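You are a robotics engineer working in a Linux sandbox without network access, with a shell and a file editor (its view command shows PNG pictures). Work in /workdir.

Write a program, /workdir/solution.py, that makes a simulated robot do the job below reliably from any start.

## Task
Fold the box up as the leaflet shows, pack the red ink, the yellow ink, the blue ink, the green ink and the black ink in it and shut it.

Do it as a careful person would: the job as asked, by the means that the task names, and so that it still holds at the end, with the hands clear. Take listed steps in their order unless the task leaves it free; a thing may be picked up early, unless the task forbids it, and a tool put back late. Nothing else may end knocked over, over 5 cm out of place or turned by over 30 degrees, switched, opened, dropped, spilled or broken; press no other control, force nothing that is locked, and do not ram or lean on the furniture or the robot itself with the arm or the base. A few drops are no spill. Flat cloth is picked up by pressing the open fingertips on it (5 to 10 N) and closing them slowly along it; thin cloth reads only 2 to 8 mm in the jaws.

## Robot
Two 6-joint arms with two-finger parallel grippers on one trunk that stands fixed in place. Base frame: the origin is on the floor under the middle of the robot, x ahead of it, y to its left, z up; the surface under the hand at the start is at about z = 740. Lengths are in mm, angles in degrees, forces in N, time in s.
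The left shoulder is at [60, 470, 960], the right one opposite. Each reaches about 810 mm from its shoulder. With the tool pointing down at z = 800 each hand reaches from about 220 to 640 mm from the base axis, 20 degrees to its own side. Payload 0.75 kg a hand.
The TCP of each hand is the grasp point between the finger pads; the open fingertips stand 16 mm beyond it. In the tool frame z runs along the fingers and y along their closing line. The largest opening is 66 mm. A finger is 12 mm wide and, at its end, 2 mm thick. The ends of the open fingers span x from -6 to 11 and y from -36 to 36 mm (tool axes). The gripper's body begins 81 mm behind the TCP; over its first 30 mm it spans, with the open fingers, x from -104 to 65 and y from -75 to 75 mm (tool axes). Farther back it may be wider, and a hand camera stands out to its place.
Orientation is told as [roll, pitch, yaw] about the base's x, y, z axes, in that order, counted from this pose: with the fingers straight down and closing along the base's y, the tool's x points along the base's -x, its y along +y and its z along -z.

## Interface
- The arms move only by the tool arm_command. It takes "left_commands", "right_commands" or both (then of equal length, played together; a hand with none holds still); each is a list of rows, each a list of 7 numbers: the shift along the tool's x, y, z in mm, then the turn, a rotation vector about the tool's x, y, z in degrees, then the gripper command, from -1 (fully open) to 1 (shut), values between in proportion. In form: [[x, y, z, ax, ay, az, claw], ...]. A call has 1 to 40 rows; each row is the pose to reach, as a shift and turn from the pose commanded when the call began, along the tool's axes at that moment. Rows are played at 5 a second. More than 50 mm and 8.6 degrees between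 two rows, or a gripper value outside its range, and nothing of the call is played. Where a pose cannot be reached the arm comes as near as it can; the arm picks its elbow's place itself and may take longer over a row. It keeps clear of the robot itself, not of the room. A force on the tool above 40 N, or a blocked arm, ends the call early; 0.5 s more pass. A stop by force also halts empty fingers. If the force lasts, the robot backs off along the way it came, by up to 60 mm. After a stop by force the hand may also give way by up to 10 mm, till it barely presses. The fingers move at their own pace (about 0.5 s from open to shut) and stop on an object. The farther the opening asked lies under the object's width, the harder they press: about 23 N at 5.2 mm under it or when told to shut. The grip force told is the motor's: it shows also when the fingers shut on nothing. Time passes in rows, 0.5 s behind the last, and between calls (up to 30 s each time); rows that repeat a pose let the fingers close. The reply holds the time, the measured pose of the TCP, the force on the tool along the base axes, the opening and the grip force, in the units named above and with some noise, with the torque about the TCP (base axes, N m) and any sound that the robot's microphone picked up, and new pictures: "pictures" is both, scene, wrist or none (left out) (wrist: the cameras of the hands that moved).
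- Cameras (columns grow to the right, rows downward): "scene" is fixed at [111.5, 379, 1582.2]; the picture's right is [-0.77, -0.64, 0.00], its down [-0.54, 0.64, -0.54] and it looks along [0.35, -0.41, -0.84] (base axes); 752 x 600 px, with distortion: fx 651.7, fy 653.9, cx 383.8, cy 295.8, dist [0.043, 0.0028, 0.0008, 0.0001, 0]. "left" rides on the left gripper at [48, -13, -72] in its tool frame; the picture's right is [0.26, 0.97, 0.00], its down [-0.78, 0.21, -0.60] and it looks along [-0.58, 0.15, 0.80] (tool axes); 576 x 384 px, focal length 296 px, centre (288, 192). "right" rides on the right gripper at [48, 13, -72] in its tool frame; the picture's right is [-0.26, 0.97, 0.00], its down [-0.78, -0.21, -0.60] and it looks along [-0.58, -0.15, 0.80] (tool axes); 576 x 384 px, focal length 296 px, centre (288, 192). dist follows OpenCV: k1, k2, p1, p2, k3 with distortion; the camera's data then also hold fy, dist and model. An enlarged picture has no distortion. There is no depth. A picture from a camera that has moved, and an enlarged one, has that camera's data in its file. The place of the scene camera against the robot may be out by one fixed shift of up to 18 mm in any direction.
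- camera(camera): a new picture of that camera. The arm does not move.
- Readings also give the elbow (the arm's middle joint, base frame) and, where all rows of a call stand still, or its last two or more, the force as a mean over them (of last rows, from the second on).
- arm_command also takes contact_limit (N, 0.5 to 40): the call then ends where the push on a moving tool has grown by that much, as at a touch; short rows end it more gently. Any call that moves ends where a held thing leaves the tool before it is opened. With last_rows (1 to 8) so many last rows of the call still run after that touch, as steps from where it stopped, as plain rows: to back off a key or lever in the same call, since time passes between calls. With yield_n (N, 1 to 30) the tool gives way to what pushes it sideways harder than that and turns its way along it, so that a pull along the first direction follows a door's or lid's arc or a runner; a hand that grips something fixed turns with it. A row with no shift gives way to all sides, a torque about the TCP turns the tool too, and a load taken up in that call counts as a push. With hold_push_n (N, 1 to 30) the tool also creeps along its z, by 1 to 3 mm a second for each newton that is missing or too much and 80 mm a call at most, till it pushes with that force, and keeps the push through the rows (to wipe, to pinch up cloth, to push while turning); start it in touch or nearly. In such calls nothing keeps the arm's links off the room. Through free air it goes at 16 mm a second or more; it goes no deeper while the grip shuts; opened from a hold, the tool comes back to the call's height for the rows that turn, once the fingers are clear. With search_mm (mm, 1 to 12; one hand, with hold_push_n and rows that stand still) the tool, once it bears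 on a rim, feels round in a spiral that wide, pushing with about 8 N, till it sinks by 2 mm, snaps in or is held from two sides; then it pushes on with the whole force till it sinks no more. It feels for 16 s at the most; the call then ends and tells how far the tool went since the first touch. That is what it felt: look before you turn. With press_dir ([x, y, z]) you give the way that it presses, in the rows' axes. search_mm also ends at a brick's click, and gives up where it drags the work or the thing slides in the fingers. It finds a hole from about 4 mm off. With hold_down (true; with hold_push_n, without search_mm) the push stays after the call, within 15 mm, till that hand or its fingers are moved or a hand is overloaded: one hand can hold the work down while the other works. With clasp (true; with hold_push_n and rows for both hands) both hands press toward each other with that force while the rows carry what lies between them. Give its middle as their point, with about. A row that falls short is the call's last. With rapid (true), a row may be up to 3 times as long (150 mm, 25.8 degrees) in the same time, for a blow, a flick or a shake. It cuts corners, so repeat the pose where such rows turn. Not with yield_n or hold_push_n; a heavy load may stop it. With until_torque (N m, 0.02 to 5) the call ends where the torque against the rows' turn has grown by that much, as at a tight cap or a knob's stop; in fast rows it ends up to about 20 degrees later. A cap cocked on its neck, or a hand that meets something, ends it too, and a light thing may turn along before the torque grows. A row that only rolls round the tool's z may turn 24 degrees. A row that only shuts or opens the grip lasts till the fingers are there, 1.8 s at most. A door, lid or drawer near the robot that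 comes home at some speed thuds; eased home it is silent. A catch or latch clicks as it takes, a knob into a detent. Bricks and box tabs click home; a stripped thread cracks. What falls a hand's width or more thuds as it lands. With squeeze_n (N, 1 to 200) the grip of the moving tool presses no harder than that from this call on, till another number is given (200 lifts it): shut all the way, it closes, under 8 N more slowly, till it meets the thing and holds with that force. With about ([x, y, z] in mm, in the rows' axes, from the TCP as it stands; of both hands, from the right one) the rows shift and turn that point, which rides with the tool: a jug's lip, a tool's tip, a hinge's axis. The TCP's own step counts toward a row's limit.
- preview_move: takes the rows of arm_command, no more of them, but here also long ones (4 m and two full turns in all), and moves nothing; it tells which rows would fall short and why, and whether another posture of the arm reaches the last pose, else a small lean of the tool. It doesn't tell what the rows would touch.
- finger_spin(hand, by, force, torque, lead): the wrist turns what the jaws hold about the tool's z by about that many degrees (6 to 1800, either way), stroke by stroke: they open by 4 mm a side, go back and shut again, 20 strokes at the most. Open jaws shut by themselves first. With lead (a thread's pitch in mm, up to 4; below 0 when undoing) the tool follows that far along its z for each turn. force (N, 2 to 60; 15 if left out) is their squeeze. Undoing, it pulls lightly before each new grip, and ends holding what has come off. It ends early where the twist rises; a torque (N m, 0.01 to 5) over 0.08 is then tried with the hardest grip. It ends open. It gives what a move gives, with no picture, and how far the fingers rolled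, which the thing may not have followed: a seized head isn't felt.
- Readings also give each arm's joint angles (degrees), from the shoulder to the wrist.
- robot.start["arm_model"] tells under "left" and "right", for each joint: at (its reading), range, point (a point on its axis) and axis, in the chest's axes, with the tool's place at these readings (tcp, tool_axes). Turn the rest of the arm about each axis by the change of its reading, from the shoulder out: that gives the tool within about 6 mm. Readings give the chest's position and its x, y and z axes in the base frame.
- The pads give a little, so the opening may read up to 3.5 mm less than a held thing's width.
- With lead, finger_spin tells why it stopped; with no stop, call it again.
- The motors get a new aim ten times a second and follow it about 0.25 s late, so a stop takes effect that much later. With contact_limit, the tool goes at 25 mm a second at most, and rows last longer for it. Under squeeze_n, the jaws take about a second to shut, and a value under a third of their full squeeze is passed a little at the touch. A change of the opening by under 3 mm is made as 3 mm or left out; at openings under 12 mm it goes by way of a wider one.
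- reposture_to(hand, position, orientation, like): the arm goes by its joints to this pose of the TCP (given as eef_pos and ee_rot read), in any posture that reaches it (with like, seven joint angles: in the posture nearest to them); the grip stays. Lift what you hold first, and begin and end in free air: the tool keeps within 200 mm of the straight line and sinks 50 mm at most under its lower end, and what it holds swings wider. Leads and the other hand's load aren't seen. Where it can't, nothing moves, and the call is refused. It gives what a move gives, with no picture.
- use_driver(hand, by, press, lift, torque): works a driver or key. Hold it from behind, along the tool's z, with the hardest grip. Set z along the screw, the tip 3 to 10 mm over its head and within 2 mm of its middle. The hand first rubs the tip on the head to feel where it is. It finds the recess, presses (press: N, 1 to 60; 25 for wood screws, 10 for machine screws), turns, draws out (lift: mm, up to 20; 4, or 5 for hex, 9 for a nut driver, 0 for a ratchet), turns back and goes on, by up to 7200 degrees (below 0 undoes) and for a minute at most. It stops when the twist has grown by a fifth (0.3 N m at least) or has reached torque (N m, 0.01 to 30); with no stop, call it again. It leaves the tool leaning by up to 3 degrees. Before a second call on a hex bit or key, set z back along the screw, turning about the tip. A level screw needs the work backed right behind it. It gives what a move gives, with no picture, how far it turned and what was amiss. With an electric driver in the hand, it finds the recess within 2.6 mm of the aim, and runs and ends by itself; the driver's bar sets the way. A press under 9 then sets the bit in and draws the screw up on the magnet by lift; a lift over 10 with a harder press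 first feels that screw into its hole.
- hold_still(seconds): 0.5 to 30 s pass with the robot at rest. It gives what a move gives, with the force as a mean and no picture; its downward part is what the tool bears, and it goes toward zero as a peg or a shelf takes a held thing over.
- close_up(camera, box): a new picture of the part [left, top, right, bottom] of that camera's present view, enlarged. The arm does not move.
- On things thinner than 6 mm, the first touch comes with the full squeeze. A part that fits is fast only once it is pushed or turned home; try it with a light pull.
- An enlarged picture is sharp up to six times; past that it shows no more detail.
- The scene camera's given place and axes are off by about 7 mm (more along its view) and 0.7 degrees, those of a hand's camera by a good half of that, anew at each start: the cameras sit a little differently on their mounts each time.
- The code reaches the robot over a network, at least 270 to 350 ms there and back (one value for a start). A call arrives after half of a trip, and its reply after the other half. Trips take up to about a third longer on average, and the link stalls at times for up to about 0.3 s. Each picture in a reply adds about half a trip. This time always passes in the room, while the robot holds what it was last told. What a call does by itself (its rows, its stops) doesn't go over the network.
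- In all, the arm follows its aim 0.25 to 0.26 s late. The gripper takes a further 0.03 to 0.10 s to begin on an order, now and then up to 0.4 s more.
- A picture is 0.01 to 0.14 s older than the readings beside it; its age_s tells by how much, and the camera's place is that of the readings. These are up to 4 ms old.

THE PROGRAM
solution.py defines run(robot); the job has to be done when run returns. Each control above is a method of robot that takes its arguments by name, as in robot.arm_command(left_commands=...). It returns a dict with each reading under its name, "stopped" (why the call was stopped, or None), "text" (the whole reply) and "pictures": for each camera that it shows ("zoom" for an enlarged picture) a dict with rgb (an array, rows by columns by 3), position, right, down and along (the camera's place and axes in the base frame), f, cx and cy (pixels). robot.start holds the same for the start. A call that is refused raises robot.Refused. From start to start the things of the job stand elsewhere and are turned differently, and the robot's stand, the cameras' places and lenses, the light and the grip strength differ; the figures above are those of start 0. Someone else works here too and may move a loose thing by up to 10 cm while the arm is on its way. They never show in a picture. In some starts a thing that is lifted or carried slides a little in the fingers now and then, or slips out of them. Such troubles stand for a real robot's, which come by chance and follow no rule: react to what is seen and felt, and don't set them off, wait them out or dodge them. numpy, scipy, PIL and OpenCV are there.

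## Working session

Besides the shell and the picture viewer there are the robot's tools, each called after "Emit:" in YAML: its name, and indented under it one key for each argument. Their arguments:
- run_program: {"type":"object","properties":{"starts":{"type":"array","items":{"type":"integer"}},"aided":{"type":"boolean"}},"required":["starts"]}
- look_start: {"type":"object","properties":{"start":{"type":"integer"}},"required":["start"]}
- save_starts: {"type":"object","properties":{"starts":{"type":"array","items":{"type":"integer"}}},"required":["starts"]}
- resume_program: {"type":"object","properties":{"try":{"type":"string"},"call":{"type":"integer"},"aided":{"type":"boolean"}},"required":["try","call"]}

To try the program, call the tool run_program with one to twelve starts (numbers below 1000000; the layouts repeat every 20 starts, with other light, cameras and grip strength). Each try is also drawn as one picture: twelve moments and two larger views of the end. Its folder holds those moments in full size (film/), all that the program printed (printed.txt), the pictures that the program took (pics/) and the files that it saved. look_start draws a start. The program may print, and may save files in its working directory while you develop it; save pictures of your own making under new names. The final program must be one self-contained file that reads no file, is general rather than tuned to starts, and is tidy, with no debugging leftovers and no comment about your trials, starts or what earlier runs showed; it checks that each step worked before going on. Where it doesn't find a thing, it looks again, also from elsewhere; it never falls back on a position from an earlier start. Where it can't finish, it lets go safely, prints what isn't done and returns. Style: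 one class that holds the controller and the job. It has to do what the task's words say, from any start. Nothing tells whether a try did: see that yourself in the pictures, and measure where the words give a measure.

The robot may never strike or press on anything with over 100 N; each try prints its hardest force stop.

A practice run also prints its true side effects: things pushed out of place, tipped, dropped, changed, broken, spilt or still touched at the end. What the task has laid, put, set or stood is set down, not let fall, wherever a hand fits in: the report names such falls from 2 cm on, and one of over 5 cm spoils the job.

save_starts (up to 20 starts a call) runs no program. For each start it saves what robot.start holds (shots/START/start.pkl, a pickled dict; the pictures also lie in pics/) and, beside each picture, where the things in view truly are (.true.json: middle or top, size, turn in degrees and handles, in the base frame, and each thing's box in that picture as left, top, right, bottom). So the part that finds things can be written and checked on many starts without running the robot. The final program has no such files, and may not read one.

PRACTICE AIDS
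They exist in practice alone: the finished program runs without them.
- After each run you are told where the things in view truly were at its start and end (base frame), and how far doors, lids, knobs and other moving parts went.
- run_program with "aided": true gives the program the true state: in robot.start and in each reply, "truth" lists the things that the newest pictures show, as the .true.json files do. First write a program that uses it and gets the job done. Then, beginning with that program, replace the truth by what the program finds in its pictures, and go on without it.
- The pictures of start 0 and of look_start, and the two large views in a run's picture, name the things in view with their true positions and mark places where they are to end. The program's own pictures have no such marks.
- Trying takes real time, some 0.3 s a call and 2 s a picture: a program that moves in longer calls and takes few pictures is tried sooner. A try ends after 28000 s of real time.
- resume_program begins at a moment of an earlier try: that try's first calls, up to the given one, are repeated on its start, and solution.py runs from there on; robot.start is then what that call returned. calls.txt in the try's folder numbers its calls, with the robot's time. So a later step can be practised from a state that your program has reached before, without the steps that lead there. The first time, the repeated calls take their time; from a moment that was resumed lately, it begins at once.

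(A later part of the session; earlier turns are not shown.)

View /workdir/v.png

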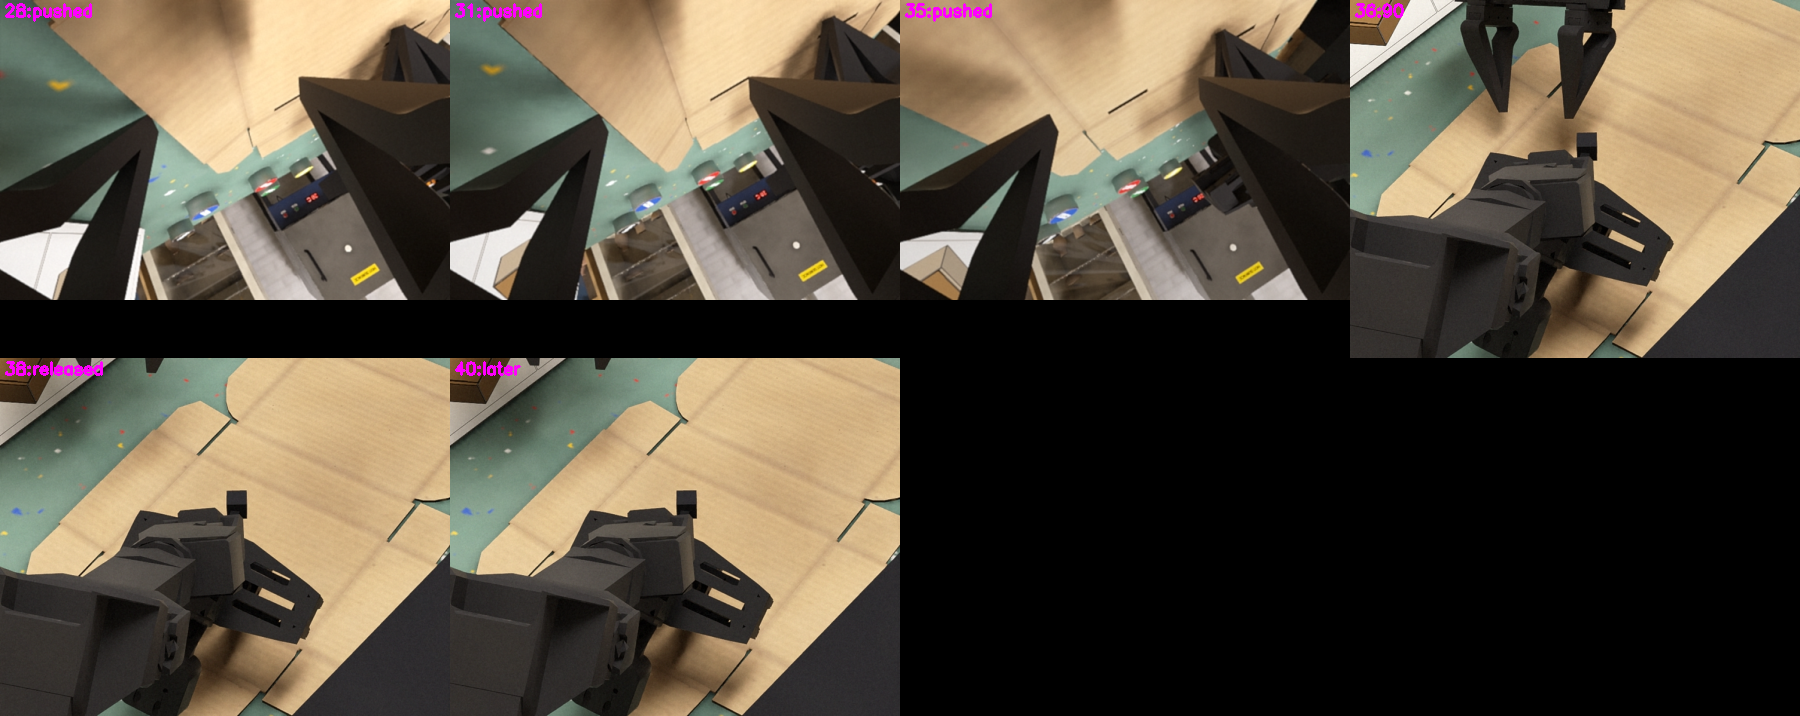

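```bash
cd /workdir; ls; ls dev dev/parts; cat dev/parts/00_head.py dev/parts/05_blank.py
```

```text
all.png
dev
geo.py
pics
pr
runs
shots
solution.py
start0
v.png
v2.png
dev:
an.py
build.py
core.py
e1.py
e2.py
geom.py
harness.py
lib0.py
model.py
parts
x1.py
x2.py
x3.py
xl.py

dev/parts:
00_head.py
05_blank.py
10_arm.py
20_cam.py
30_calib.py
"""Folds a roll-end mailer box from its flat blank, packs five ink pots in it and shuts it."""
import cv2
import numpy as np
from scipy.ndimage import gaussian_filter, map_coordinates
from scipy.optimize import least_squares
from scipy.spatial.transform import Rotation

HANDS = ("left", "right")
UP = np.array([0.0, 0.0, 1.0])

# Arm: link lengths (mm), joint limits and the lag that friction causes in each joint (degrees).
UPPER_ARM = np.array([59.55, 0.0, 300.0])
FOREARM = 300.0
WRIST_TO_TCP = 199.7
JOINT_LOW = np.array([-170.0, -100.0, 16.0, -171.0, -101.0, -171.0])
JOINT_HIGH = np.array([170.0, 68.0, 174.0, 171.0, 122.0, 171.0])
JOINT_SIGN = {"left": np.array([-1, 1, 1, -1, 1, -1]), "right": np.ones(6)}
JOINT_LAG = np.array([0.27, 1.1, 0.8, 0.4, 0.25, 0.3])
FINGERTIP = 16.0
FULL_OPEN = 66.0
CARD = 3.0


def unit(v):
    v = np.asarray(v, float)
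    return v / np.linalg.norm(v)


def turn(axis, degrees):
    """Rotation matrix about an axis (0, 1, 2 or a vector)."""
    x, y, z = np.eye(3)[axis] if np.isscalar(axis) else unit(axis)
    cross = np.array([[0, -z, y], [z, 0, -x], [-y, x, 0]])
    a = np.radians(degrees)
    return np.eye(3) + np.sin(a) * cross + (1 - np.cos(a)) * cross @ cross


def pose(rotation=None, position=(0, 0, 0)):
    m = np.eye(4)
    if rotation is not None:
        m[:3, :3] = rotation
    m[:3, 3] = position
    return m


def shift(x=0.0, y=0.0, z=0.0):
    return pose(None, (x, y, z))


def small_pose(v):
    """Pose from a shift (mm) and a rotation vector (degrees)."""
    return pose(Rotation.from_rotvec(v[3:6], degrees=True).as_matrix(), v[:3])


def hinge(point, axis, degrees):
    r = turn(axis, degrees)
    return pose(r, np.asarray(point) - r @ point)


def inverse(m):
    return pose(m[:3, :3].T, -m[:3, :3].T @ m[:3, 3])


def apply(m, points):
    return np.asarray(points, float) @ m[:3, :3].T + m[:3, 3]


def rotation_vector(r):
    return Rotation.from_matrix(r[:3, :3]).as_rotvec(degrees=True)


def blend(a, b, s):
    r = Rotation.from_rotvec(s * rotation_vector(inverse(a) @ b), degrees=True).as_matrix()
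    return pose(a[:3, :3] @ r, a[:3, 3] + s * (b[:3, 3] - a[:3, 3]))


def aim(position, along, closing):
    """Hand pose from the fingertips' place, the way they point and their closing line."""
    z = unit(along)
    y = unit(np.asarray(closing, float) - z * (z @ closing))
    return pose(np.column_stack([np.cross(y, z), y, z]), position)


def heading(azimuth, dip):
    """Unit vector at an azimuth, pointing down by dip degrees."""
    a, d = np.radians([azimuth, dip])
    return np.array([np.cos(a) * np.cos(d), np.sin(a) * np.cos(d), -np.sin(d)])


def yaw_of(m):
    return np.degrees(np.arctan2(m[1, 0], m[0, 0]))


def wrap(degrees):
    return (degrees + 180.0) % 360.0 - 180.0


class GiveUp(Exception):
    """A step cannot be finished."""


class OutOfReach(GiveUp):
    """A planned pose lies outside the arm's range."""


# The blank, lying flat. Origin: under the middle of its floor; y runs from the front to the lid.
HALF_OUTLINE = np.array([
    (0, -173.2), (33, -173.2), (34.8, -176.2), (66.3, -176.2), (68, -173.2), (86, -173.2), (89, -126.4), (89, -120.8),
    (93, -120.8), (93, -75.5), (92, -71.5), (92, -69), (95, -69), (95, -128.7), (127.8, -128.7), (138, -109), (138, -69),
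    (139.8, -69), (139.8, 69), (138, 69), (138, 104.5), (128, 124.3), (95, 124.3), (95, 69), (91.5, 69), (91.5, 120.9),
    (87.6, 120.9), (87.6, 127), (95, 128.5), (105.5, 136), (117, 150.5), (127.3, 171), (127.3, 232), (87.6, 247),
    (87.6, 254.5), (82.5, 254.5), (70.7, 293.9)])
OUTLINE = np.vstack([HALF_OUTLINE, (HALF_OUTLINE * [-1, 1])[:0:-1]])
SLOTS = [np.array([(a, -63.6), (b, -63.6), (b, -68.2), (a, -68.2)]) for a, b in ((32, 69), (-69, -32))]


def edge_points(polygons, spacing, shortest=8.0):
    """Points along the polygons' sides, on the card's upper face, and the outward normals there."""
    points, normals = [], []
    for polygon in polygons:
        for a, b in zip(polygon, np.roll(polygon, -1, 0)):
            length = np.linalg.norm(b - a)
            if length >= shortest:
                way = (b - a) / length
                for s in np.linspace(2.5, length - 2.5, max(2, int(length / spacing))):
                    points.append([*(a + way * s), CARD])
                    normals.append([way[1], -way[0], 0.0])
    return np.array(points), np.array(normals)
```

```bash
cd /workdir/dev; cat parts/10_arm.py parts/20_cam.py
```

```text
class InkBoxPacker:
    """The controller of both arms and the job."""

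    def __init__(self, robot):
        self.robot = robot
        self.reading = robot.start
        chest = np.array(robot.start["chest position"])
        self.shoulder = {h: chest + robot.start["arm_model"][h]["point"][1] for h in HANDS}
        self.offset = {h: np.zeros(6) for h in HANDS}
        self.tool = {h: shift(2.3, 0, FINGERTIP) for h in HANDS}
        self.mount = {h: inverse(self.read_tcp(h)) @ self.camera_pose(robot.start["pictures"][h]) for h in HANDS}
        self.command = {h: self.read_tcp(h) for h in HANDS}
        self.goal = {h: self.read_joints(h) for h in HANDS}
        self.lead = {h: np.zeros(6) for h in HANDS}
        self.lag = {h: 0.6 * JOINT_LAG for h in HANDS}
        self.sag = {h: np.zeros(6) for h in HANDS}
        self.opening = {h: FULL_OPEN for h in HANDS}
        self.scene = {k: v for k, v in robot.start["pictures"]["scene"].items() if k != "rgb"}
        self.scene_pose = self.camera_pose(self.scene)
        self.box = None

    # ---------------------------------------------------------------- kinematics

    def read_tcp(self, hand):
        r = Rotation.from_euler("xyz", self.reading[hand + "_ee_rot"], degrees=True).as_matrix()
        return pose(r @ np.diag([-1.0, 1.0, -1.0]), self.reading[hand + "_eef_pos"])

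    def read_joints(self, hand):
        coarse = np.array(self.reading[hand + "_joint angles"])[[0, 1, 3, 4, 5, 6]] * JOINT_SIGN[hand]
        fine = self.solve_joints(hand, self.read_tcp(hand), coarse)
        return fine if fine is not None and np.abs(fine - coarse).max() < 0.5 else coarse

    def links(self, hand, q):
        """Elbow, wrist and the pose of the TCP for the joint angles q."""
        r = turn(2, q[0]) @ turn(1, q[1])
        elbow = self.shoulder[hand] + r @ UPPER_ARM
        r = r @ turn(1, q[2])
        wrist = elbow + FOREARM * r[:, 2]
        r = r @ turn(2, q[3]) @ turn(1, q[4]) @ turn(2, q[5])
        return elbow, wrist, pose(r, wrist + WRIST_TO_TCP * r[:, 2])

    def solve_joints(self, hand, tcp, near):
        """The joint angles nearest to `near` that give this TCP pose, or None."""
        w = tcp[:3, 3] - WRIST_TO_TCP * tcp[:3, 2] - self.shoulder[hand]
        span, upper = np.linalg.norm(w), np.linalg.norm(UPPER_ARM)
        if not 60.0 < span < upper + FOREARM:
            return None
        waist = np.degrees(np.arctan2(w[1], w[0]))
        lean = np.arctan2(np.hypot(w[0], w[1]), w[2])
        first = lean - np.arccos((upper**2 + span**2 - FOREARM**2) / (2 * upper * span))
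        second = np.degrees(lean + np.arccos((FOREARM**2 + span**2 - upper**2) / (2 * FOREARM * span)))
        first = np.degrees(first - np.arctan2(UPPER_ARM[0], UPPER_ARM[2]))
        r = (turn(2, waist) @ turn(1, second)).T @ tcp[:3, :3]
        wrist = np.degrees([np.arctan2(r[1, 2], r[0, 2]), np.arccos(np.clip(r[2, 2], -1, 1)),
                            np.arctan2(r[2, 1], -r[2, 0])])
        options = [near[3:] + wrap(o - near[3:]) for o in (wrist, wrist * [1, -1, 1] + [180, 0, 180])]
        return np.r_[waist, first, second - first, min(options, key=lambda o: np.abs(o - near[3:]).sum())]

    def hand_at(self, hand, q):
        """True pose of the point between the fingertips for the joint readings q."""
        return self.links(hand, q + self.offset[hand])[2] @ self.tool[hand]

    def joints_for(self, hand, target, near):
        q = self.solve_joints(hand, target @ inverse(self.tool[hand]), near + self.offset[hand])
        if q is not None:
            q = q - self.offset[hand]
            if np.all(q > JOINT_LOW) and np.all(q < JOINT_HIGH):
                return q
        raise OutOfReach(f"the {hand} hand cannot reach {np.round(target[:3, 3])}")

    def where(self, hand):
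        return self.hand_at(hand, self.read_joints(hand))

    def target(self, hand):
        return self.hand_at(hand, self.goal[hand])

    # ---------------------------------------------------------------- motion

    def plan(self, hand, waypoints, step, start=None):
        """Rows of (joint angles, opening) along straight lines through the waypoints."""
        q = self.goal[hand] if start is None else start
        here, opening, rows = self.hand_at(hand, q), self.opening[hand], []
        for point in waypoints:
            if isinstance(point, tuple):
                point, opening = point
            way = inverse(here) @ point
            angle = np.linalg.norm(rotation_vector(way))
            count = max(1, int(np.ceil(max(np.linalg.norm(way[:3, 3]) / step, angle / min(6.0, 0.5 * step)))))
            for i in range(count):
                q = self.joints_for(hand, blend(here, point, (i + 1) / count), q)
                rows.append((q, opening))
            here = point
        return rows

    def play(self, plans, **options):
        """Plays planned rows, with each joint led ahead by its friction lag. False if the call was stopped."""
        count = max(len(rows) for rows in plans.values())
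        plans = {h: rows + rows[-1:] * (count - len(rows)) for h, rows in plans.items()}
        for first in range(0, count, 40):
            commands = {}
            for hand, rows in plans.items():
                origin, commands[hand + "_commands"] = inverse(self.command[hand]), []
                for q, opening in rows[first:first + 40]:
                    self.lead[hand] = np.clip(self.lead[hand] + 2.0 * (q - self.goal[hand]), -self.lag[hand], self.lag[hand])
                    self.goal[hand], self.opening[hand] = q, opening
                    self.command[hand] = self.links(hand, q + self.lead[hand])[2]
                    row = origin @ self.command[hand]
                    claw = float(np.clip(1.0 - 2.0 * opening / FULL_OPEN, -1.0, 1.0))
                    commands[hand + "_commands"].append([*map(float, row[:3, 3]), *map(float, rotation_vector(row)), claw])
            self.reading = self.robot.arm_command(**commands, **options)
            if self.reading["stopped"] or "short by" in self.reading["text"]:
                for hand in plans:
                    self.command[hand], self.goal[hand] = self.read_tcp(hand), self.read_joints(hand)
                    self.lead[hand] = np.zeros(6)
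                return False
        return True

    def move(self, hand, *waypoints, step=30.0, **options):
        return self.play({hand: self.plan(hand, waypoints, step)}, **options)

    def move_both(self, left, right, step=30.0, **options):
        return self.play({"left": self.plan("left", left, step), "right": self.plan("right", right, step)}, **options)

    def plan_swing(self, hand, target, opening=None):
        """Rows straight through joint space to the target, for long moves in free air."""
        start = self.goal[hand]
        end = self.posture(hand, target)
        count = 1
        while True:
            qs = [start + (end - start) * i / count for i in range(count + 1)]
            tcps = [self.links(hand, q)[2] for q in qs]
            ways = [inverse(a) @ b for a, b in zip(tcps, tcps[1:])]
            excess = max(max(np.linalg.norm(w[:3, 3]) / 34.0, np.linalg.norm(rotation_vector(w)) / 6.0) for w in ways)
            excess = max(excess, np.abs(end - start).max() / count / 10.0)
            if excess <= 1.0:
                return [(q, self.opening[hand] if opening is None else opening) for q in qs[1:]]
            count = max(count + 1, int(count * excess))

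    def posture(self, hand, target):
        """Joint angles for a pose, with the wrist bent downward."""
        q = self.solve_joints(hand, target @ inverse(self.tool[hand]), np.array([0, 0, 0, 0, 90.0, 0]))
        if q is None:
            raise OutOfReach(f"the {hand} hand cannot reach {np.round(target[:3, 3])}")
        if q[4] < 0:
            q[3:] = wrap(q[3:] * [1, -1, 1] + [180, 0, 180])
        return self.joints_for(hand, target, q)

    def swing(self, hand, target, opening=None):
        return self.play({hand: self.plan_swing(hand, target, opening)})

    def grip(self, hand, opening, rows=3, **options):
        return self.play({hand: [(self.goal[hand], opening)] * rows}, **options)

    def anchor(self, hand):
        """Sends the arm to its goal as an absolute pose, so that the pose which rows count from is known."""
        q = self.goal[hand]
        self.command[hand], self.lead[hand] = self.links(hand, q)[2], np.zeros(6)
        angles = Rotation.from_matrix(self.command[hand][:3, :3] @ np.diag([-1.0, 1.0, -1.0])).as_euler("xyz", degrees=True)
        self.reading = self.robot.reposture_to(hand=hand, position=self.command[hand][:3, 3].tolist(), orientation=angles.tolist(),
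                                               like=np.insert(q * JOINT_SIGN[hand], 2, 0.0).tolist())

    def settle(self, hand, tolerance=0.8, tries=3):
        """Trims the joints' leads until the hand stands where it was sent."""
        for _ in range(tries):
            if np.linalg.norm(self.where(hand)[:3, 3] - self.target(hand)[:3, 3]) < tolerance:
                return
            miss = self.goal[hand] - self.read_joints(hand)
            lead = np.where(np.abs(miss) < 0.06, self.lead[hand],
                            np.where(miss * self.lead[hand] > 0, self.lead[hand] + 0.8 * miss, 0.6 * np.sign(miss) * JOINT_LAG))
            self.lead[hand] = lead
            origin, self.command[hand] = inverse(self.command[hand]), self.links(hand, self.goal[hand] + lead)[2]
            row = origin @ self.command[hand]
            claw = float(np.clip(1.0 - 2.0 * self.opening[hand] / FULL_OPEN, -1.0, 1.0))
            self.reading = self.robot.arm_command(**{hand + "_commands": [[*map(float, row[:3, 3]), *map(float, rotation_vector(row)), claw]]})

    # ---------------------------------------------------------------- cameras

    @staticmethod
    def camera_pose(picture):
        u, _, v = np.linalg.svd(np.column_stack([picture["right"], picture["down"], picture["along"]]))
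        return pose(u @ v, picture["position"])

    @staticmethod
    def project(view, points, camera=None):
        """Pixels and depths of points in a view."""
        p = apply(inverse(view["pose"] if camera is None else camera), points)
        depth = np.maximum(p[..., 2], 1.0)
        x, y = p[..., 0] / depth, p[..., 1] / depth
        if "dist" in view:
            k1, k2, p1, p2, k3 = view["dist"]
            r = np.minimum(x * x + y * y, 1.0)
            scale = 1 + r * (k1 + r * (k2 + r * k3))
            x, y = x * scale + 2 * p1 * x * y + p2 * (r + 2 * x * x), y * scale + p1 * (r + 2 * y * y) + 2 * p2 * x * y
        return np.stack([view["cx"] + view["f"] * x, view["cy"] + view.get("fy", view["f"]) * y], -1), p[..., 2]

    @staticmethod
    def sample(image, pixels, order=1):
        return map_coordinates(image, [pixels[..., 1] - 0.5, pixels[..., 0] - 0.5], order=order, mode="nearest")

    def hand_view(self, hand):
        """A picture from a hand at rest, with the camera's calibrated pose."""
        self.reading = self.robot.hold_still(seconds=0.5)
        reply = self.robot.camera(camera=hand)
        if hand + "_eef_pos" in reply:
            self.reading = reply
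        q = self.read_joints(hand)
        return dict(reply["pictures"][hand], hand=hand, joints=q, opening=self.reading[hand + "_opening"],
                    pose=self.links(hand, q + self.offset[hand])[2] @ self.mount[hand])

    def scene_view(self, points=None):
        """The scene camera's picture, enlarged to the given points if there are any."""
        if points is None:
            return dict(self.robot.camera(camera="scene")["pictures"]["scene"], pose=self.scene_pose)
        pixels, _ = self.project(self.scene, points, self.scene_pose)
        low = np.clip(pixels.min(0), 0, [700, 550]).astype(int)
        high = np.clip(pixels.max(0), low + 50, [752, 600]).astype(int)
        reply = self.robot.close_up(camera="scene", box=[*map(int, low), *map(int, high)])
        return dict(reply["pictures"]["zoom"], pose=self.scene_pose)
```

```bash
cd /workdir/dev; cat parts/30_calib.py harness.py build.py x1.py x3.py xl.py
```

```text
    # ---------------------------------------------------------------- calibration on the flat blank

    @staticmethod
    def prepare(view):
        """Adds the channels that edge searches use to a view."""
        smooth = gaussian_filter(view["rgb"].astype(np.float32), (0.7, 0.7, 0))
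        view["red"] = smooth[..., 0]
        view["warmth"] = 300.0 * np.log((smooth[..., 0] + 10) / (smooth[..., 1] + 10))
        dark = cv2.morphologyEx((view["rgb"].max(2) < 62).astype(np.uint8), cv2.MORPH_OPEN, np.ones((9, 9)))
        view["dark"] = cv2.dilate(dark, np.ones((7, 7)))
        return view

    def in_picture(self, view, pixels, depth):
        rows, columns = view["rgb"].shape[:2]
        return (depth > 20) & np.all((pixels > 3) & (pixels < [columns - 3, rows - 3]), -1)

    def match_outline(self, view, camera, box, reach):
        """Finds the blank's edges within `reach` pixels of where they are expected."""
        points, normals = edge_points([OUTLINE] + SLOTS, 5.0)
        pixels, depth = self.project(view, apply(box, points), camera)
        along = self.project(view, apply(box, points + np.cross(UP, normals)), camera)[0] - pixels
        out = along[:, ::-1] * [-1, 1] / np.maximum(np.linalg.norm(along, axis=1, keepdims=True), 1e-6)
        steps = np.arange(-reach, reach + 0.1, 0.25)
        probes = pixels[:, None] + out[:, None] * steps[:, None]
        image = view["red"] if reach < 6 else view["warmth"]
        drop = self.sample(image, probes - 0.7 * out[:, None]) - self.sample(image, probes + 0.7 * out[:, None])
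        drop[self.sample(view["dark"], probes, 0) > 0] = 0
        best = drop.argmax(1)
        seen = self.in_picture(view, pixels, depth) & (self.sample(view["dark"], pixels, 0) == 0)
        found = seen & (drop.max(1) > 8) & (best > 0) & (best < len(steps) - 1)
        return points[found], (pixels + out * steps[best][:, None])[found], out[found], seen.sum()

    def edge_errors(self, view, camera, box, match):
        points, pixels, out, _ = match
        return ((self.project(view, apply(box, points), camera)[0] - pixels) * out).sum(1)

    def fit_camera(self, view, box, search=0.0):
        """The camera pose at which the flat blank looks as in the view, and the share of its edges that agree."""
        camera = view["pose"]
        if search:
            points, normals = edge_points([OUTLINE], 8.0, 20.0)
            inner, outer = apply(box, points - 7 * normals), apply(box, points + 7 * normals)
            warmth = gaussian_filter(view["warmth"], 3.0)

            def contrast(trial):
                (a, depth), (b, _) = self.project(view, inner, trial), self.project(view, outer, trial)
                ok = self.in_picture(view, a, depth) & self.in_picture(view, b, depth)
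                ok &= (self.sample(view["dark"], a, 0) == 0) & (self.sample(view["dark"], b, 0) == 0)
                return np.clip(self.sample(warmth, a[ok]) - self.sample(warmth, b[ok]), -80, 80).sum()

            grid = np.arange(-search, search + 0.1, 2.0)
            camera = max((camera @ small_pose([0, 0, 0, a, b, c]) for a in grid for b in grid for c in grid[::2]), key=contrast)
        for reach in (16, 12, 8, 8, 5, 3, 2):
            match = self.match_outline(view, camera, box, reach)
            fit = least_squares(lambda x: np.r_[self.edge_errors(view, camera @ small_pose(x), box, match), x / [10, 10, 10, 3, 3, 3]],
                                np.zeros(6), loss="cauchy", f_scale=max(0.5, reach / 5))
            camera = camera @ small_pose(fit.x)
        good = np.abs(fit.fun[:-6]) < 1.0
        return camera, tuple(part[good] for part in match[:3]) + (match[3],), good.sum() / max(match[3], 60)

    def fit_fingers(self, hand, views):
        """The camera's pose in the fingertips' frame, from the open fingers' silhouette."""
        image = np.max([v["rgb"] for v in views], axis=(0, 3)).astype(np.float32)
        image = cv2.resize(image, None, fx=4, fy=4, interpolation=cv2.INTER_CUBIC)
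        low, high = cv2.erode(image, np.ones((25, 25))), cv2.dilate(image, np.ones((25, 25)))
        finger = ((image < np.where(high - low > 50, (low + high) / 2, 85)) & (low < 70)).astype(np.uint8)
        distance = (cv2.distanceTransform(1 - finger, cv2.DIST_L2, 0) - cv2.distanceTransform(finger, cv2.DIST_L2, 0)) / 4
        points = []
        for side in (-1, 1):
            for back in np.linspace(1, 20, 10):
                points += [(4.78 + 0.246 * back, side * (35.68 + 0.296 * back), -back),
                           (-4.78 - 0.353 * back, side * (33 + 0.095 * back), -back)]
            points += [(x, side * 33, 0) for x in np.linspace(-3.8, 3.8, 10)]
        camera, x = inverse(self.tool[hand]) @ self.mount[hand], np.zeros(3)
        for scale in (10, 3, 0.5):
            x = least_squares(lambda v: self.sample(distance, 4 * self.project(views[0], points, shift(*v) @ camera)[0]),
                              x, loss="soft_l1", f_scale=scale).x
        return shift(*x) @ camera

    def solve_calibration(self):
        """Joint offsets, camera mounts and the blank's poses that explain all calibration views."""
        count = 1 + max(v["lay"] for v in self.calibration_views)
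        lays = self.lays[:count]

        def unpack(x):
            arms = {h: (x[12 * i:12 * i + 6], self.nominal_mount[h] @ small_pose(x[12 * i + 6:12 * i + 12])) for i, h in enumerate(HANDS)}
            return arms, [lay @ small_pose([p[0], p[1], x[24] + 740.0 - lay[2, 3], 0, 0, p[2]]) for lay, p in zip(lays, x[25:].reshape(-1, 3))]

        def errors(x):
            arms, boxes = unpack(x)
            parts = []
            for view in self.calibration_views:
                offset, mount = arms[view["hand"]]
                camera = self.links(view["hand"], view["joints"] + offset)[2] @ mount
                parts.append(0.15 * self.edge_errors(view, camera, boxes[view["lay"]], view["match"]))
            return np.concatenate(parts + [x / spread])

        spread = np.r_[np.tile([1, 1.5, 1.5, 3, 3, 4, 1, 1, 1, 0.5, 0.5, 0.5], 2), 1.0, np.tile([25, 25, 4], count)]
        fit = least_squares(errors, np.zeros(len(spread)), method="lm")
        arms, self.lays[:count] = unpack(fit.x)
        for hand, (offset, mount) in arms.items():
            self.offset[hand], self.mount[hand] = offset, mount
            self.tool[hand] = mount @ inverse(self.camera_on_tips[hand])
        return np.sqrt(np.mean(fit.fun[:-len(spread)] ** 2)) / 0.15, fit.x


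import pickle, traceback, time, os
np.set_printoptions(precision=1, suppress=True, linewidth=200)
class Spy:
    def __init__(s, robot, n0=0):
        s._r = robot; s.start = robot.start; s.Refused = robot.Refused; s.n = n0; s.log = []; s.truth = {}; s.tag = ''; s.job = None
        s.note('start', {}, robot.start)
    def note(s, name, kw, r):
        for t in r.get('truth', []) or []: s.truth[t['name']] = dict(t, n=s.n)
        e = {k: v for k, v in r.items() if k != 'text'}; e.setdefault('pictures', {})
        extra = [l for l in r['text'].split('\n') if not l.startswith(('time_s', 'left_', 'right_', 'chest', 'left joints', 'right joints')) and 'times; it has' not in l]
        if extra and name not in ('start', 'camera', 'close_up'): print('   !', s.n, s.tag, extra)
        e.update(tag=s.tag, call=name, n=s.n, extra=extra)
        j = s.job
        if j is not None: e.update(goal={h: j.goal[h].copy() for h in HANDS}, lead={h: j.lead[h].copy() for h in HANDS}, box=None if j.box is None else j.box.copy())
        s.log.append(e)
    def __getattr__(s, name):
        f = getattr(s._r, name)
        def call(**kw):
            r = f(**kw); s.n += 1; s.note(name, kw, r); return r
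        return call
class Dev(InkBoxPacker):
    def ck(s, name):
        d = {k: v for k, v in s.__dict__.items() if k != 'robot'}
        pickle.dump((s.robot.n, d, s.robot.truth), open(f'ck_{name}.pkl', 'wb')); print('CK', name, s.robot.n, 't', s.reading['time_s'])
    def tag(s, t): s.robot.tag = t
    def true_box(s):
        b = s.robot.truth['box']; return pose(turn(2, b['yaw']), [*b['centre'][:2], 740])
    def angles(s):
        short = lambda n: ''.join(w[0] for w in n.split()[1:]) if n != 'box lid' else 'lid'
        return ' '.join(f"{short(n)}={t['now']:.0f}" + ('' if t['n'] == s.robot.n else '?') for n, t in sorted(s.robot.truth.items()) if 'now' in t and abs(t['now']) >= 0.5)
    def show(s, hand, note=''):
        W, G = inverse(s.box) @ s.where(hand), inverse(s.box) @ s.target(hand)
        print(s.robot.n, s.robot.tag, note, hand[0], 'at', W[:3, 3], 'err', W[:3, 3] - G[:3, 3], 'F', s.box[:3, :3].T @ s.reading[hand + '_force'], 'op', s.reading[hand + '_opening'])
    def snap(s, note='', c=(0, 0, 20), r=190):
        s.robot.tag = note or s.robot.tag
        s.scene_view(apply(s.box, np.array(c) + r * np.array([[1, 0, 0], [-1, 0, 0], [0, 1, 0], [0, -1, 0], [.7, .7, 0], [-.7, .7, 0], [.7, -.7, 0], [-.7, -.7, 0]])))
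        b = s.robot.truth.get('box')
        print(s.robot.n, note, '|', s.angles(), '|', b and (b['centre'], b['yaw'], b['tilt']))
def run(robot):
    if RESUME:
        n, d, truth = pickle.loads(RESUME)
        spy = Spy(robot, n); job = Dev.__new__(Dev); job.__dict__.update(d); job.robot = spy; spy.truth = dict(truth, **spy.truth)
    else:
        spy = Spy(robot); job = Dev(spy)
    spy.job = job
    try: experiment(job)
    except Exception: print(traceback.format_exc()[-1500:])
    finally:
        pickle.dump(spy.log, open('log.pkl', 'wb')); job.ck('end')
import sys,glob,pickle,os
os.chdir('/workdir/dev')
core=''.join(open(f).read() for f in sorted(glob.glob('parts/*.py')))
open('core.py','w').write(core)
if len(sys.argv)>1 and sys.argv[1]=='final':
    open('../solution.py','w').write(core+open('tail.py').read())
elif len(sys.argv)>1:
    res=None
    if len(sys.argv)>2:
        d=sorted(glob.glob(f'/workdir/runs/{int(sys.argv[2]):03d}_*'))[0]
        res=open(f'{d}/ck_{sys.argv[3]}.pkl','rb').read(); print('resume',os.path.basename(d),'call',pickle.loads(res)[0])
    open('../solution.py','w').write(core+open('harness.py').read()+f'\nRESUME={res!r}\n'+open(sys.argv[1]).read())
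def calib(s):
    s.box = s.true_box(); s.lays = [s.box.copy()]; s.calibration_views = []
    s.nominal_mount = dict(s.mount); s.camera_on_tips = {h: inverse(s.tool[h]) @ s.mount[h] for h in HANDS}
    s.park = {h: aim([330, sg * 430, 1000], heading(0, 90), [0, 1, 0]) for h, sg in (('left', 1), ('right', -1))}
    s.play({h: s.plan_swing(h, s.park[h]) for h in HANDS})
    for h, sg in (('left', -1), ('right', 1)):
        c = apply(s.box, [0, -40 if h == 'left' else 20, 0]); views = []
        az0 = np.degrees(np.arctan2(*(c - s.shoulder[h])[1::-1]))
        for az, dip, roll, dist in ((0, 70, 0, 230), (35, 55, 60, 170), (-40, 60, -70, 170), (0, 45, 100, 150), (20, 75, -100, 130), (-25, 50, 20, 120)):
            d = heading(az0 + sg * az, dip); M = aim(c, d, heading(az0 + sg * az + 90, 0)) @ pose(turn(2, sg * roll))
            M[:3, 3] = c - dist * unit(M[:3, :3] @ [-0.35, 0, 1])
            M[2, 3] = max(M[2, 3], 820)
            for k in range(20):
                try: s.tag('cal'); s.swing(h, M); break
                except OutOfReach: M[:3, 3] -= 15 * heading(az0, 0)
            v = s.prepare(s.hand_view(h)); views.append(v)
            t0 = time.time()
            cam, v['match'], q = s.fit_camera(v, s.lays[0], search=12 if len(views) == 1 else 6); v['lay'] = 0
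            E = inverse(v['pose']) @ cam
            if q > 0.5: s.calibration_views.append(v)
            rms, x = s.solve_calibration()
            print(h, k, 'q %.2f' % q, len(v['match'][0]), E[:3, 3], rotation_vector(E), 'rms %.2f' % rms, 'dt %.1f' % (time.time() - t0))
        s.tool[h] = shift(2.3, 0, FINGERTIP); s.mount[h] = s.nominal_mount[h]
        s.camera_on_tips[h] = s.fit_fingers(h, views); s.nominal_mount[h] = s.tool[h] @ s.camera_on_tips[h]
        rms, x = s.solve_calibration(); print(rms, x); print(s.tool[h][:3, 3])
        s.swing(h, s.park[h])
    s.box = s.lays[0]; print(s.box[:3, 3], yaw_of(s.box))
    for v in s.calibration_views:
        for k in ('rgb', 'red', 'warmth', 'dark'): v.pop(k)
def experiment(s):
    calib(s); s.ck('cal')
def ph(s, tip, z, y, finger=0, opening=66):
    M = aim(tip, z, y); return s.box @ M @ shift(y=-finger * opening / 2)
def scoop(t, phi, psi, flip=1):
    t = unit(t); n = np.cos(np.radians(phi)) * t + np.sin(np.radians(phi)) * UP
    z = turn(n, psi) @ (np.sin(np.radians(phi)) * t - np.cos(np.radians(phi)) * UP)
    return z, n * flip
def experiment(s):
    s.lag = {h: np.zeros(6) for h in HANDS}
    for h in HANDS: s.anchor(h)
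    H = lambda x, y, z: ph(s, [x, y, z], heading(100, 55), [-1, 0, 0])
    if H(0,0,0)[2, 0] > 0: H = lambda x, y, z: ph(s, [x, y, z], heading(100, 55), [1, 0, 0])
    z, y = scoop([1, 0, 0], 25, -35); f = -1
    if aim([0,0,0], z, y)[2, 0] > 0: y = -y; f = 1
    P = lambda x, zz, yy=45: ph(s, [x, yy, zz], z, y, f)
    s.play({'left': s.plan_swing('left', H(30, -90, 80), 0), 'right': s.plan_swing('right', P(-140, 80, 80))})
    rng = np.random.default_rng(1); s.tag('free')
    for i in range(4):
        s.play({h: [(s.goal[h] + (-1) ** i * 3, s.opening[h])] for h in HANDS})
        for h in HANDS: print(h, np.round(s.goal[h] - s.read_joints(h), 2).tolist())
    s.lag = {h: JOINT_LAG * .6 for h in HANDS}
    s.tag('hold'); s.move('left', H(30, -45, 40))
    s.move('left', H(30, -45, 6), H(30, -49, -2), step=8); s.show('left')
    def sh(n):
        W = inverse(s.box) @ s.where('right') @ shift(y=f * 33); print(s.robot.n, n, W[:3, 3], s.box[:3, :3].T @ s.reading['right_force'])
    s.tag('lift'); s.move('right', P(-150, 60), P(-150, 12))
    for zz in (2,): s.move('right', P(-150, zz), step=4); sh(zz)
    for x in (-138, -130, -124): s.move('right', P(x, 1), step=4); sh(x)
    s.hand_view('right'); print(s.angles())
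    arc = lambda a, r=38: P(-91.5 - r * np.cos(np.radians(a)), 3 + r * np.sin(np.radians(a)))
    s.move('right', *[arc(a, 34) for a in (10, 20, 30, 40)], step=4); sh(40)
    s.hand_view('right'); print(s.angles())
    s.move('right', P(-155, 20), P(-155, 4), P(-125, 4), step=8); sh('under')
    s.hand_view('right'); print(s.angles())
    z, y = scoop([1, 0, 0], 10, -35); y = -f * y
    for top in (60, 90, 110, 130):
        s.move('right', *[arc(a, 32) for a in range(max(20, top - 50), top + 1, 10)], step=8); sh(top)
        s.hand_view('right'); print('  held', s.angles())
        s.move('right', *[arc(a, 32) for a in range(top - 10, top - 51, -10)], step=8)
        s.hand_view('right'); print('  free', s.angles())
    s.move('right', P(-130, 120)); s.snap('released')
def ph(s, tip, z, y, finger=0, opening=66):
    M = aim(tip, z, y); return s.box @ M @ shift(y=-finger * opening / 2)
def scoop(t, phi, psi, flip=1):
    t = unit(t); n = np.cos(np.radians(phi)) * t + np.sin(np.radians(phi)) * UP
    z = turn(n, psi) @ (np.sin(np.radians(phi)) * t - np.cos(np.radians(phi)) * UP)
    return z, n * flip
```

```bash
cd /workdir/dev; cat geom.py an.py; cat /workdir/pr; ls /workdir/start0 /workdir/start0/pics /workdir/shots/0 /workdir/shots/0/pics; ls /workdir/runs /workdir/runs/008_start11
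```

```text
import sys; sys.path.insert(0,'/workdir/dev')
from core import *
from scipy.spatial import cKDTree
def boxpts(x,y,z,st=9):
    g=[np.linspace(a,b,max(2,int(abs(b-a)/st)+1)) for a,b in (x,y,z)]
    P=np.stack(np.meshgrid(*g,indexing='ij'),-1); m=np.ones(P.shape[:3],bool); m[1:-1,1:-1,1:-1]=False
    return P[m]
def finger(o,s,b0=0):
    P=[]
    for b in np.r_[0,3,6,np.arange(10,76,6.5)]:
        if b<b0: continue
        for x in np.linspace(-4.8-.33*b,4.8+.36*min(b,68),2+int(b/12)):
            P+=[(x,s*(o/2+.09*b),-b),(x,s*(o/2+2.7+.33*min(b,65)),-b)]
    return np.array(P)
_c={}
def body(h,o):
    k=(h,round(o))
    if k not in _c:
        cy=-14 if h=='left' else 14
        _c[k]=np.vstack([boxpts((-24,20),(-75,75),(-125,-97)),boxpts((-28,24),(-26,26),(-150,-125)),boxpts((-32,28),(-36,36),(-235,-150),14),
          boxpts((-107,-60),(-24,24),(-152,-108)),boxpts((-60,-24),(-15,15),(-140,-115)),boxpts((42,64),(cy-11,cy+11),(-108,-84)),boxpts((20,42),(cy-4,cy+4),(-112,-98))]+
          [boxpts((-22,20),(s*(o/2+3),s*(o/2+22)),(-97,-75)) for s in(-1,1)])
    return _c[k]
def cloud(h,o,b0=0): return np.vstack([body(h,o),finger(o,1,b0),finger(o,-1,b0)])
def forearm(j,h,q):
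    e,w,_=j.links(h,q); return e+(w-e)*np.linspace(0,1,10)[:,None]
def env_clear(P,xl=565):
    plat=np.linalg.norm(np.maximum(np.c_[P[:,0]-182,P[:,2]-835,800-P[:,2]],0),axis=1)
    leaf=-(P[:,0]-xl)*np.cos(np.radians(25))+(P[:,2]-740)*np.sin(np.radians(25))
    return plat.min(),leaf.min()
class Mock:
    class Refused(Exception): pass
    def __init__(s,job,start): s.j=job; s.start=start; s.t=0; s.worst={}
    def reply(s):
        j=s.j; r=dict(stopped=None,text='',time_s=s.t,pictures={})
        for h in HANDS:
            M=j.links(h,j.goal[h])[2]; r[h+'_eef_pos']=M[:3,3]; r[h+'_ee_rot']=Rotation.from_matrix(M[:3,:3]@np.diag([-1.,1,-1])).as_euler('xyz',degrees=True)
            q=j.goal[h]*JOINT_SIGN[h]; r[h+'_joint angles']=[q[0],q[1],0,*q[2:]]; r[h+'_force']=np.zeros(3); r[h+'_opening']=j.opening[h]; r[h+'_finger_force']=0
        return r
    def arm_command(s,**k): s.t+=.9+.2*len(k.get('left_commands',k.get('right_commands'))); return s.reply()
    def hold_still(s,seconds): s.t+=seconds+.4; return s.reply()
    def reposture_to(s,**k): s.t+=2; return s.reply()
def dry(xl):
    import pickle
    ns={'__name__':'sol'}; exec(open('/workdir/solution.py').read(),ns)
    Dev=ns['Dev']; n,d,truth=pickle.loads(ns['RESUME']); j=Dev.__new__(Dev); j.__dict__.update(d)
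    m=Mock(j,dict(j.reading,pictures={})); spy=ns['Spy'](m,n); spy.truth=truth; j.robot=spy; spy.job=j
    Dev.snap=lambda *a,**k: None; Dev.hand_view=lambda *a,**k: None; Dev.show=lambda *a,**k: None; Dev.ck=lambda *a,**k: None; j.dry=True
    play=Dev.play; worst={}
    def chk(s,plans,**k):
        n=max(map(len,plans.values())); prev=dict(s.goal)
        for i in range(n):
            C={};w={}
            for h in HANDS:
                q,o=plans[h][min(i,len(plans[h])-1)] if h in plans else (s.goal[h],s.opening[h])
                M=s.hand_at(h,q); C[h]=apply(M,cloud(h,o)); F=forearm(s,h,q)
                if h in plans:
                    a=env_clear(C[h],xl); b=env_clear(F,xl)
                    w[h[0]+'plat']=min(a[0],b[0]-40); w[h[0]+'leaf']=min(a[1],b[1]-40); w[h[0]+'low']=apply(M,body(h,o))[:,2].min()-740
                    w[h[0]+'q5']=abs(q[4]); w[h[0]+'-dq']=-abs(q-prev[h]).max(); prev[h]=q
            w['hands']=cKDTree(C['left']).query(C['right'])[0].min()
            W=worst.setdefault(spy.tag,{})
            for k_,v in w.items(): W[k_]=min(W.get(k_,1e9),v)
        return play(s,plans,**k)
    Dev.play=chk
    ns['print']=lambda *a,**k: None
    try: ns['experiment'](j)
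    except Exception:
        import traceback; print(spy.tag,traceback.format_exc()[-500:])
    for t,w in worst.items(): print(t,' '.join(f'{k}={v:.0f}' for k,v in w.items() if (v<-12 if 'dq' in k else v<(20 if 'q5' in k else 45))))
    print('time',round(m.t))
if __name__=='__main__': dry(float(sys.argv[1]) if len(sys.argv)>1 else 585)
import sys,glob,pickle
sys.path.insert(0,'/workdir/dev')
from lib0 import *
def load(n):
    d=sorted(glob.glob(f'/workdir/runs/{int(n):03d}_*'))[0]
    return pickle.load(open(d+'/log.pkl','rb'))
def proj(c,P):
    P=np.asarray(P,float); d=P-c['position']; z=d@c['along']; x=d@c['right']/z; y=d@c['down']/z
    if 'dist' in c:
        k1,k2,p1,p2,k3=c['dist']; r=x*x+y*y; f=1+k1*r+k2*r*r+k3*r**3
        x,y=x*f+2*p1*x*y+p2*(r+2*x*x),y*f+p1*(r+2*y*y)+2*p2*x*y
    return np.stack([c['cx']+c['f']*x,c['cy']+c.get('fy',c['f'])*y],-1)
def sheet(ims,cols,w=None,out='/workdir/v.png',labels=None):
    ims=[np.ascontiguousarray(i) for i in ims]
    if w: ims=[cv2.resize(i,(w,int(i.shape[0]*w/i.shape[1])),interpolation=cv2.INTER_AREA) for i in ims]
    H=max(i.shape[0] for i in ims); W=max(i.shape[1] for i in ims)
    S=np.zeros((H*((len(ims)+cols-1)//cols),W*cols,3),np.uint8)
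    for k,i in enumerate(ims):
        i=i.copy()
        if labels: cv2.putText(i,str(labels[k]),(4,16),0,0.55,(255,0,255),2)
        S[k//cols*H:k//cols*H+i.shape[0],k%cols*W:k%cols*W+i.shape[1]]=i
    Image.fromarray(S).save(out)
def pics(L,cams=('zoom','left','right','scene')):
    return [(f"{i}:{e['tag']}",c,p) for i,e in enumerate(L) for c,p in e['pictures'].items() if c in cams]
if __name__=='__main__':
    L=load(sys.argv[1]); cams=sys.argv[2].split(',')
    P=pics(L,cams)
    if len(sys.argv)>5: P=eval('P['+sys.argv[5]+']')
    sheet([p['rgb'] for _,_,p in P],int(sys.argv[3]),int(sys.argv[4]),labels=[t for t,_,_ in P])
#!/bin/bash
d=$(ls -d /workdir/runs/$(printf %03d $1)_* | head -1); grep -v '^\.\.\.\.' $d/printed.txt | grep -v '^$' | cut -c1-${2:-260}
/workdir/shots/0:
pics
start.pkl

/workdir/shots/0/pics:
000_left.json
000_left.png
000_left.true.json
000_right.json
000_right.png
000_right.true.json
000_scene.json
000_scene.png
000_scene.true.json

/workdir/start0:
pics

/workdir/start0/pics:
000_left.json
000_left.png
000_right.json
000_right.png
000_scene.json
000_scene.png
/workdir/runs:
002_start0
003_start2
004_start10
005_start11
006_start11
007_start11
008_start11

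/workdir/runs/008_start11:
calls.txt
ck_end.pkl
film
film.png
log.pkl
printed.txt
solution.py
```

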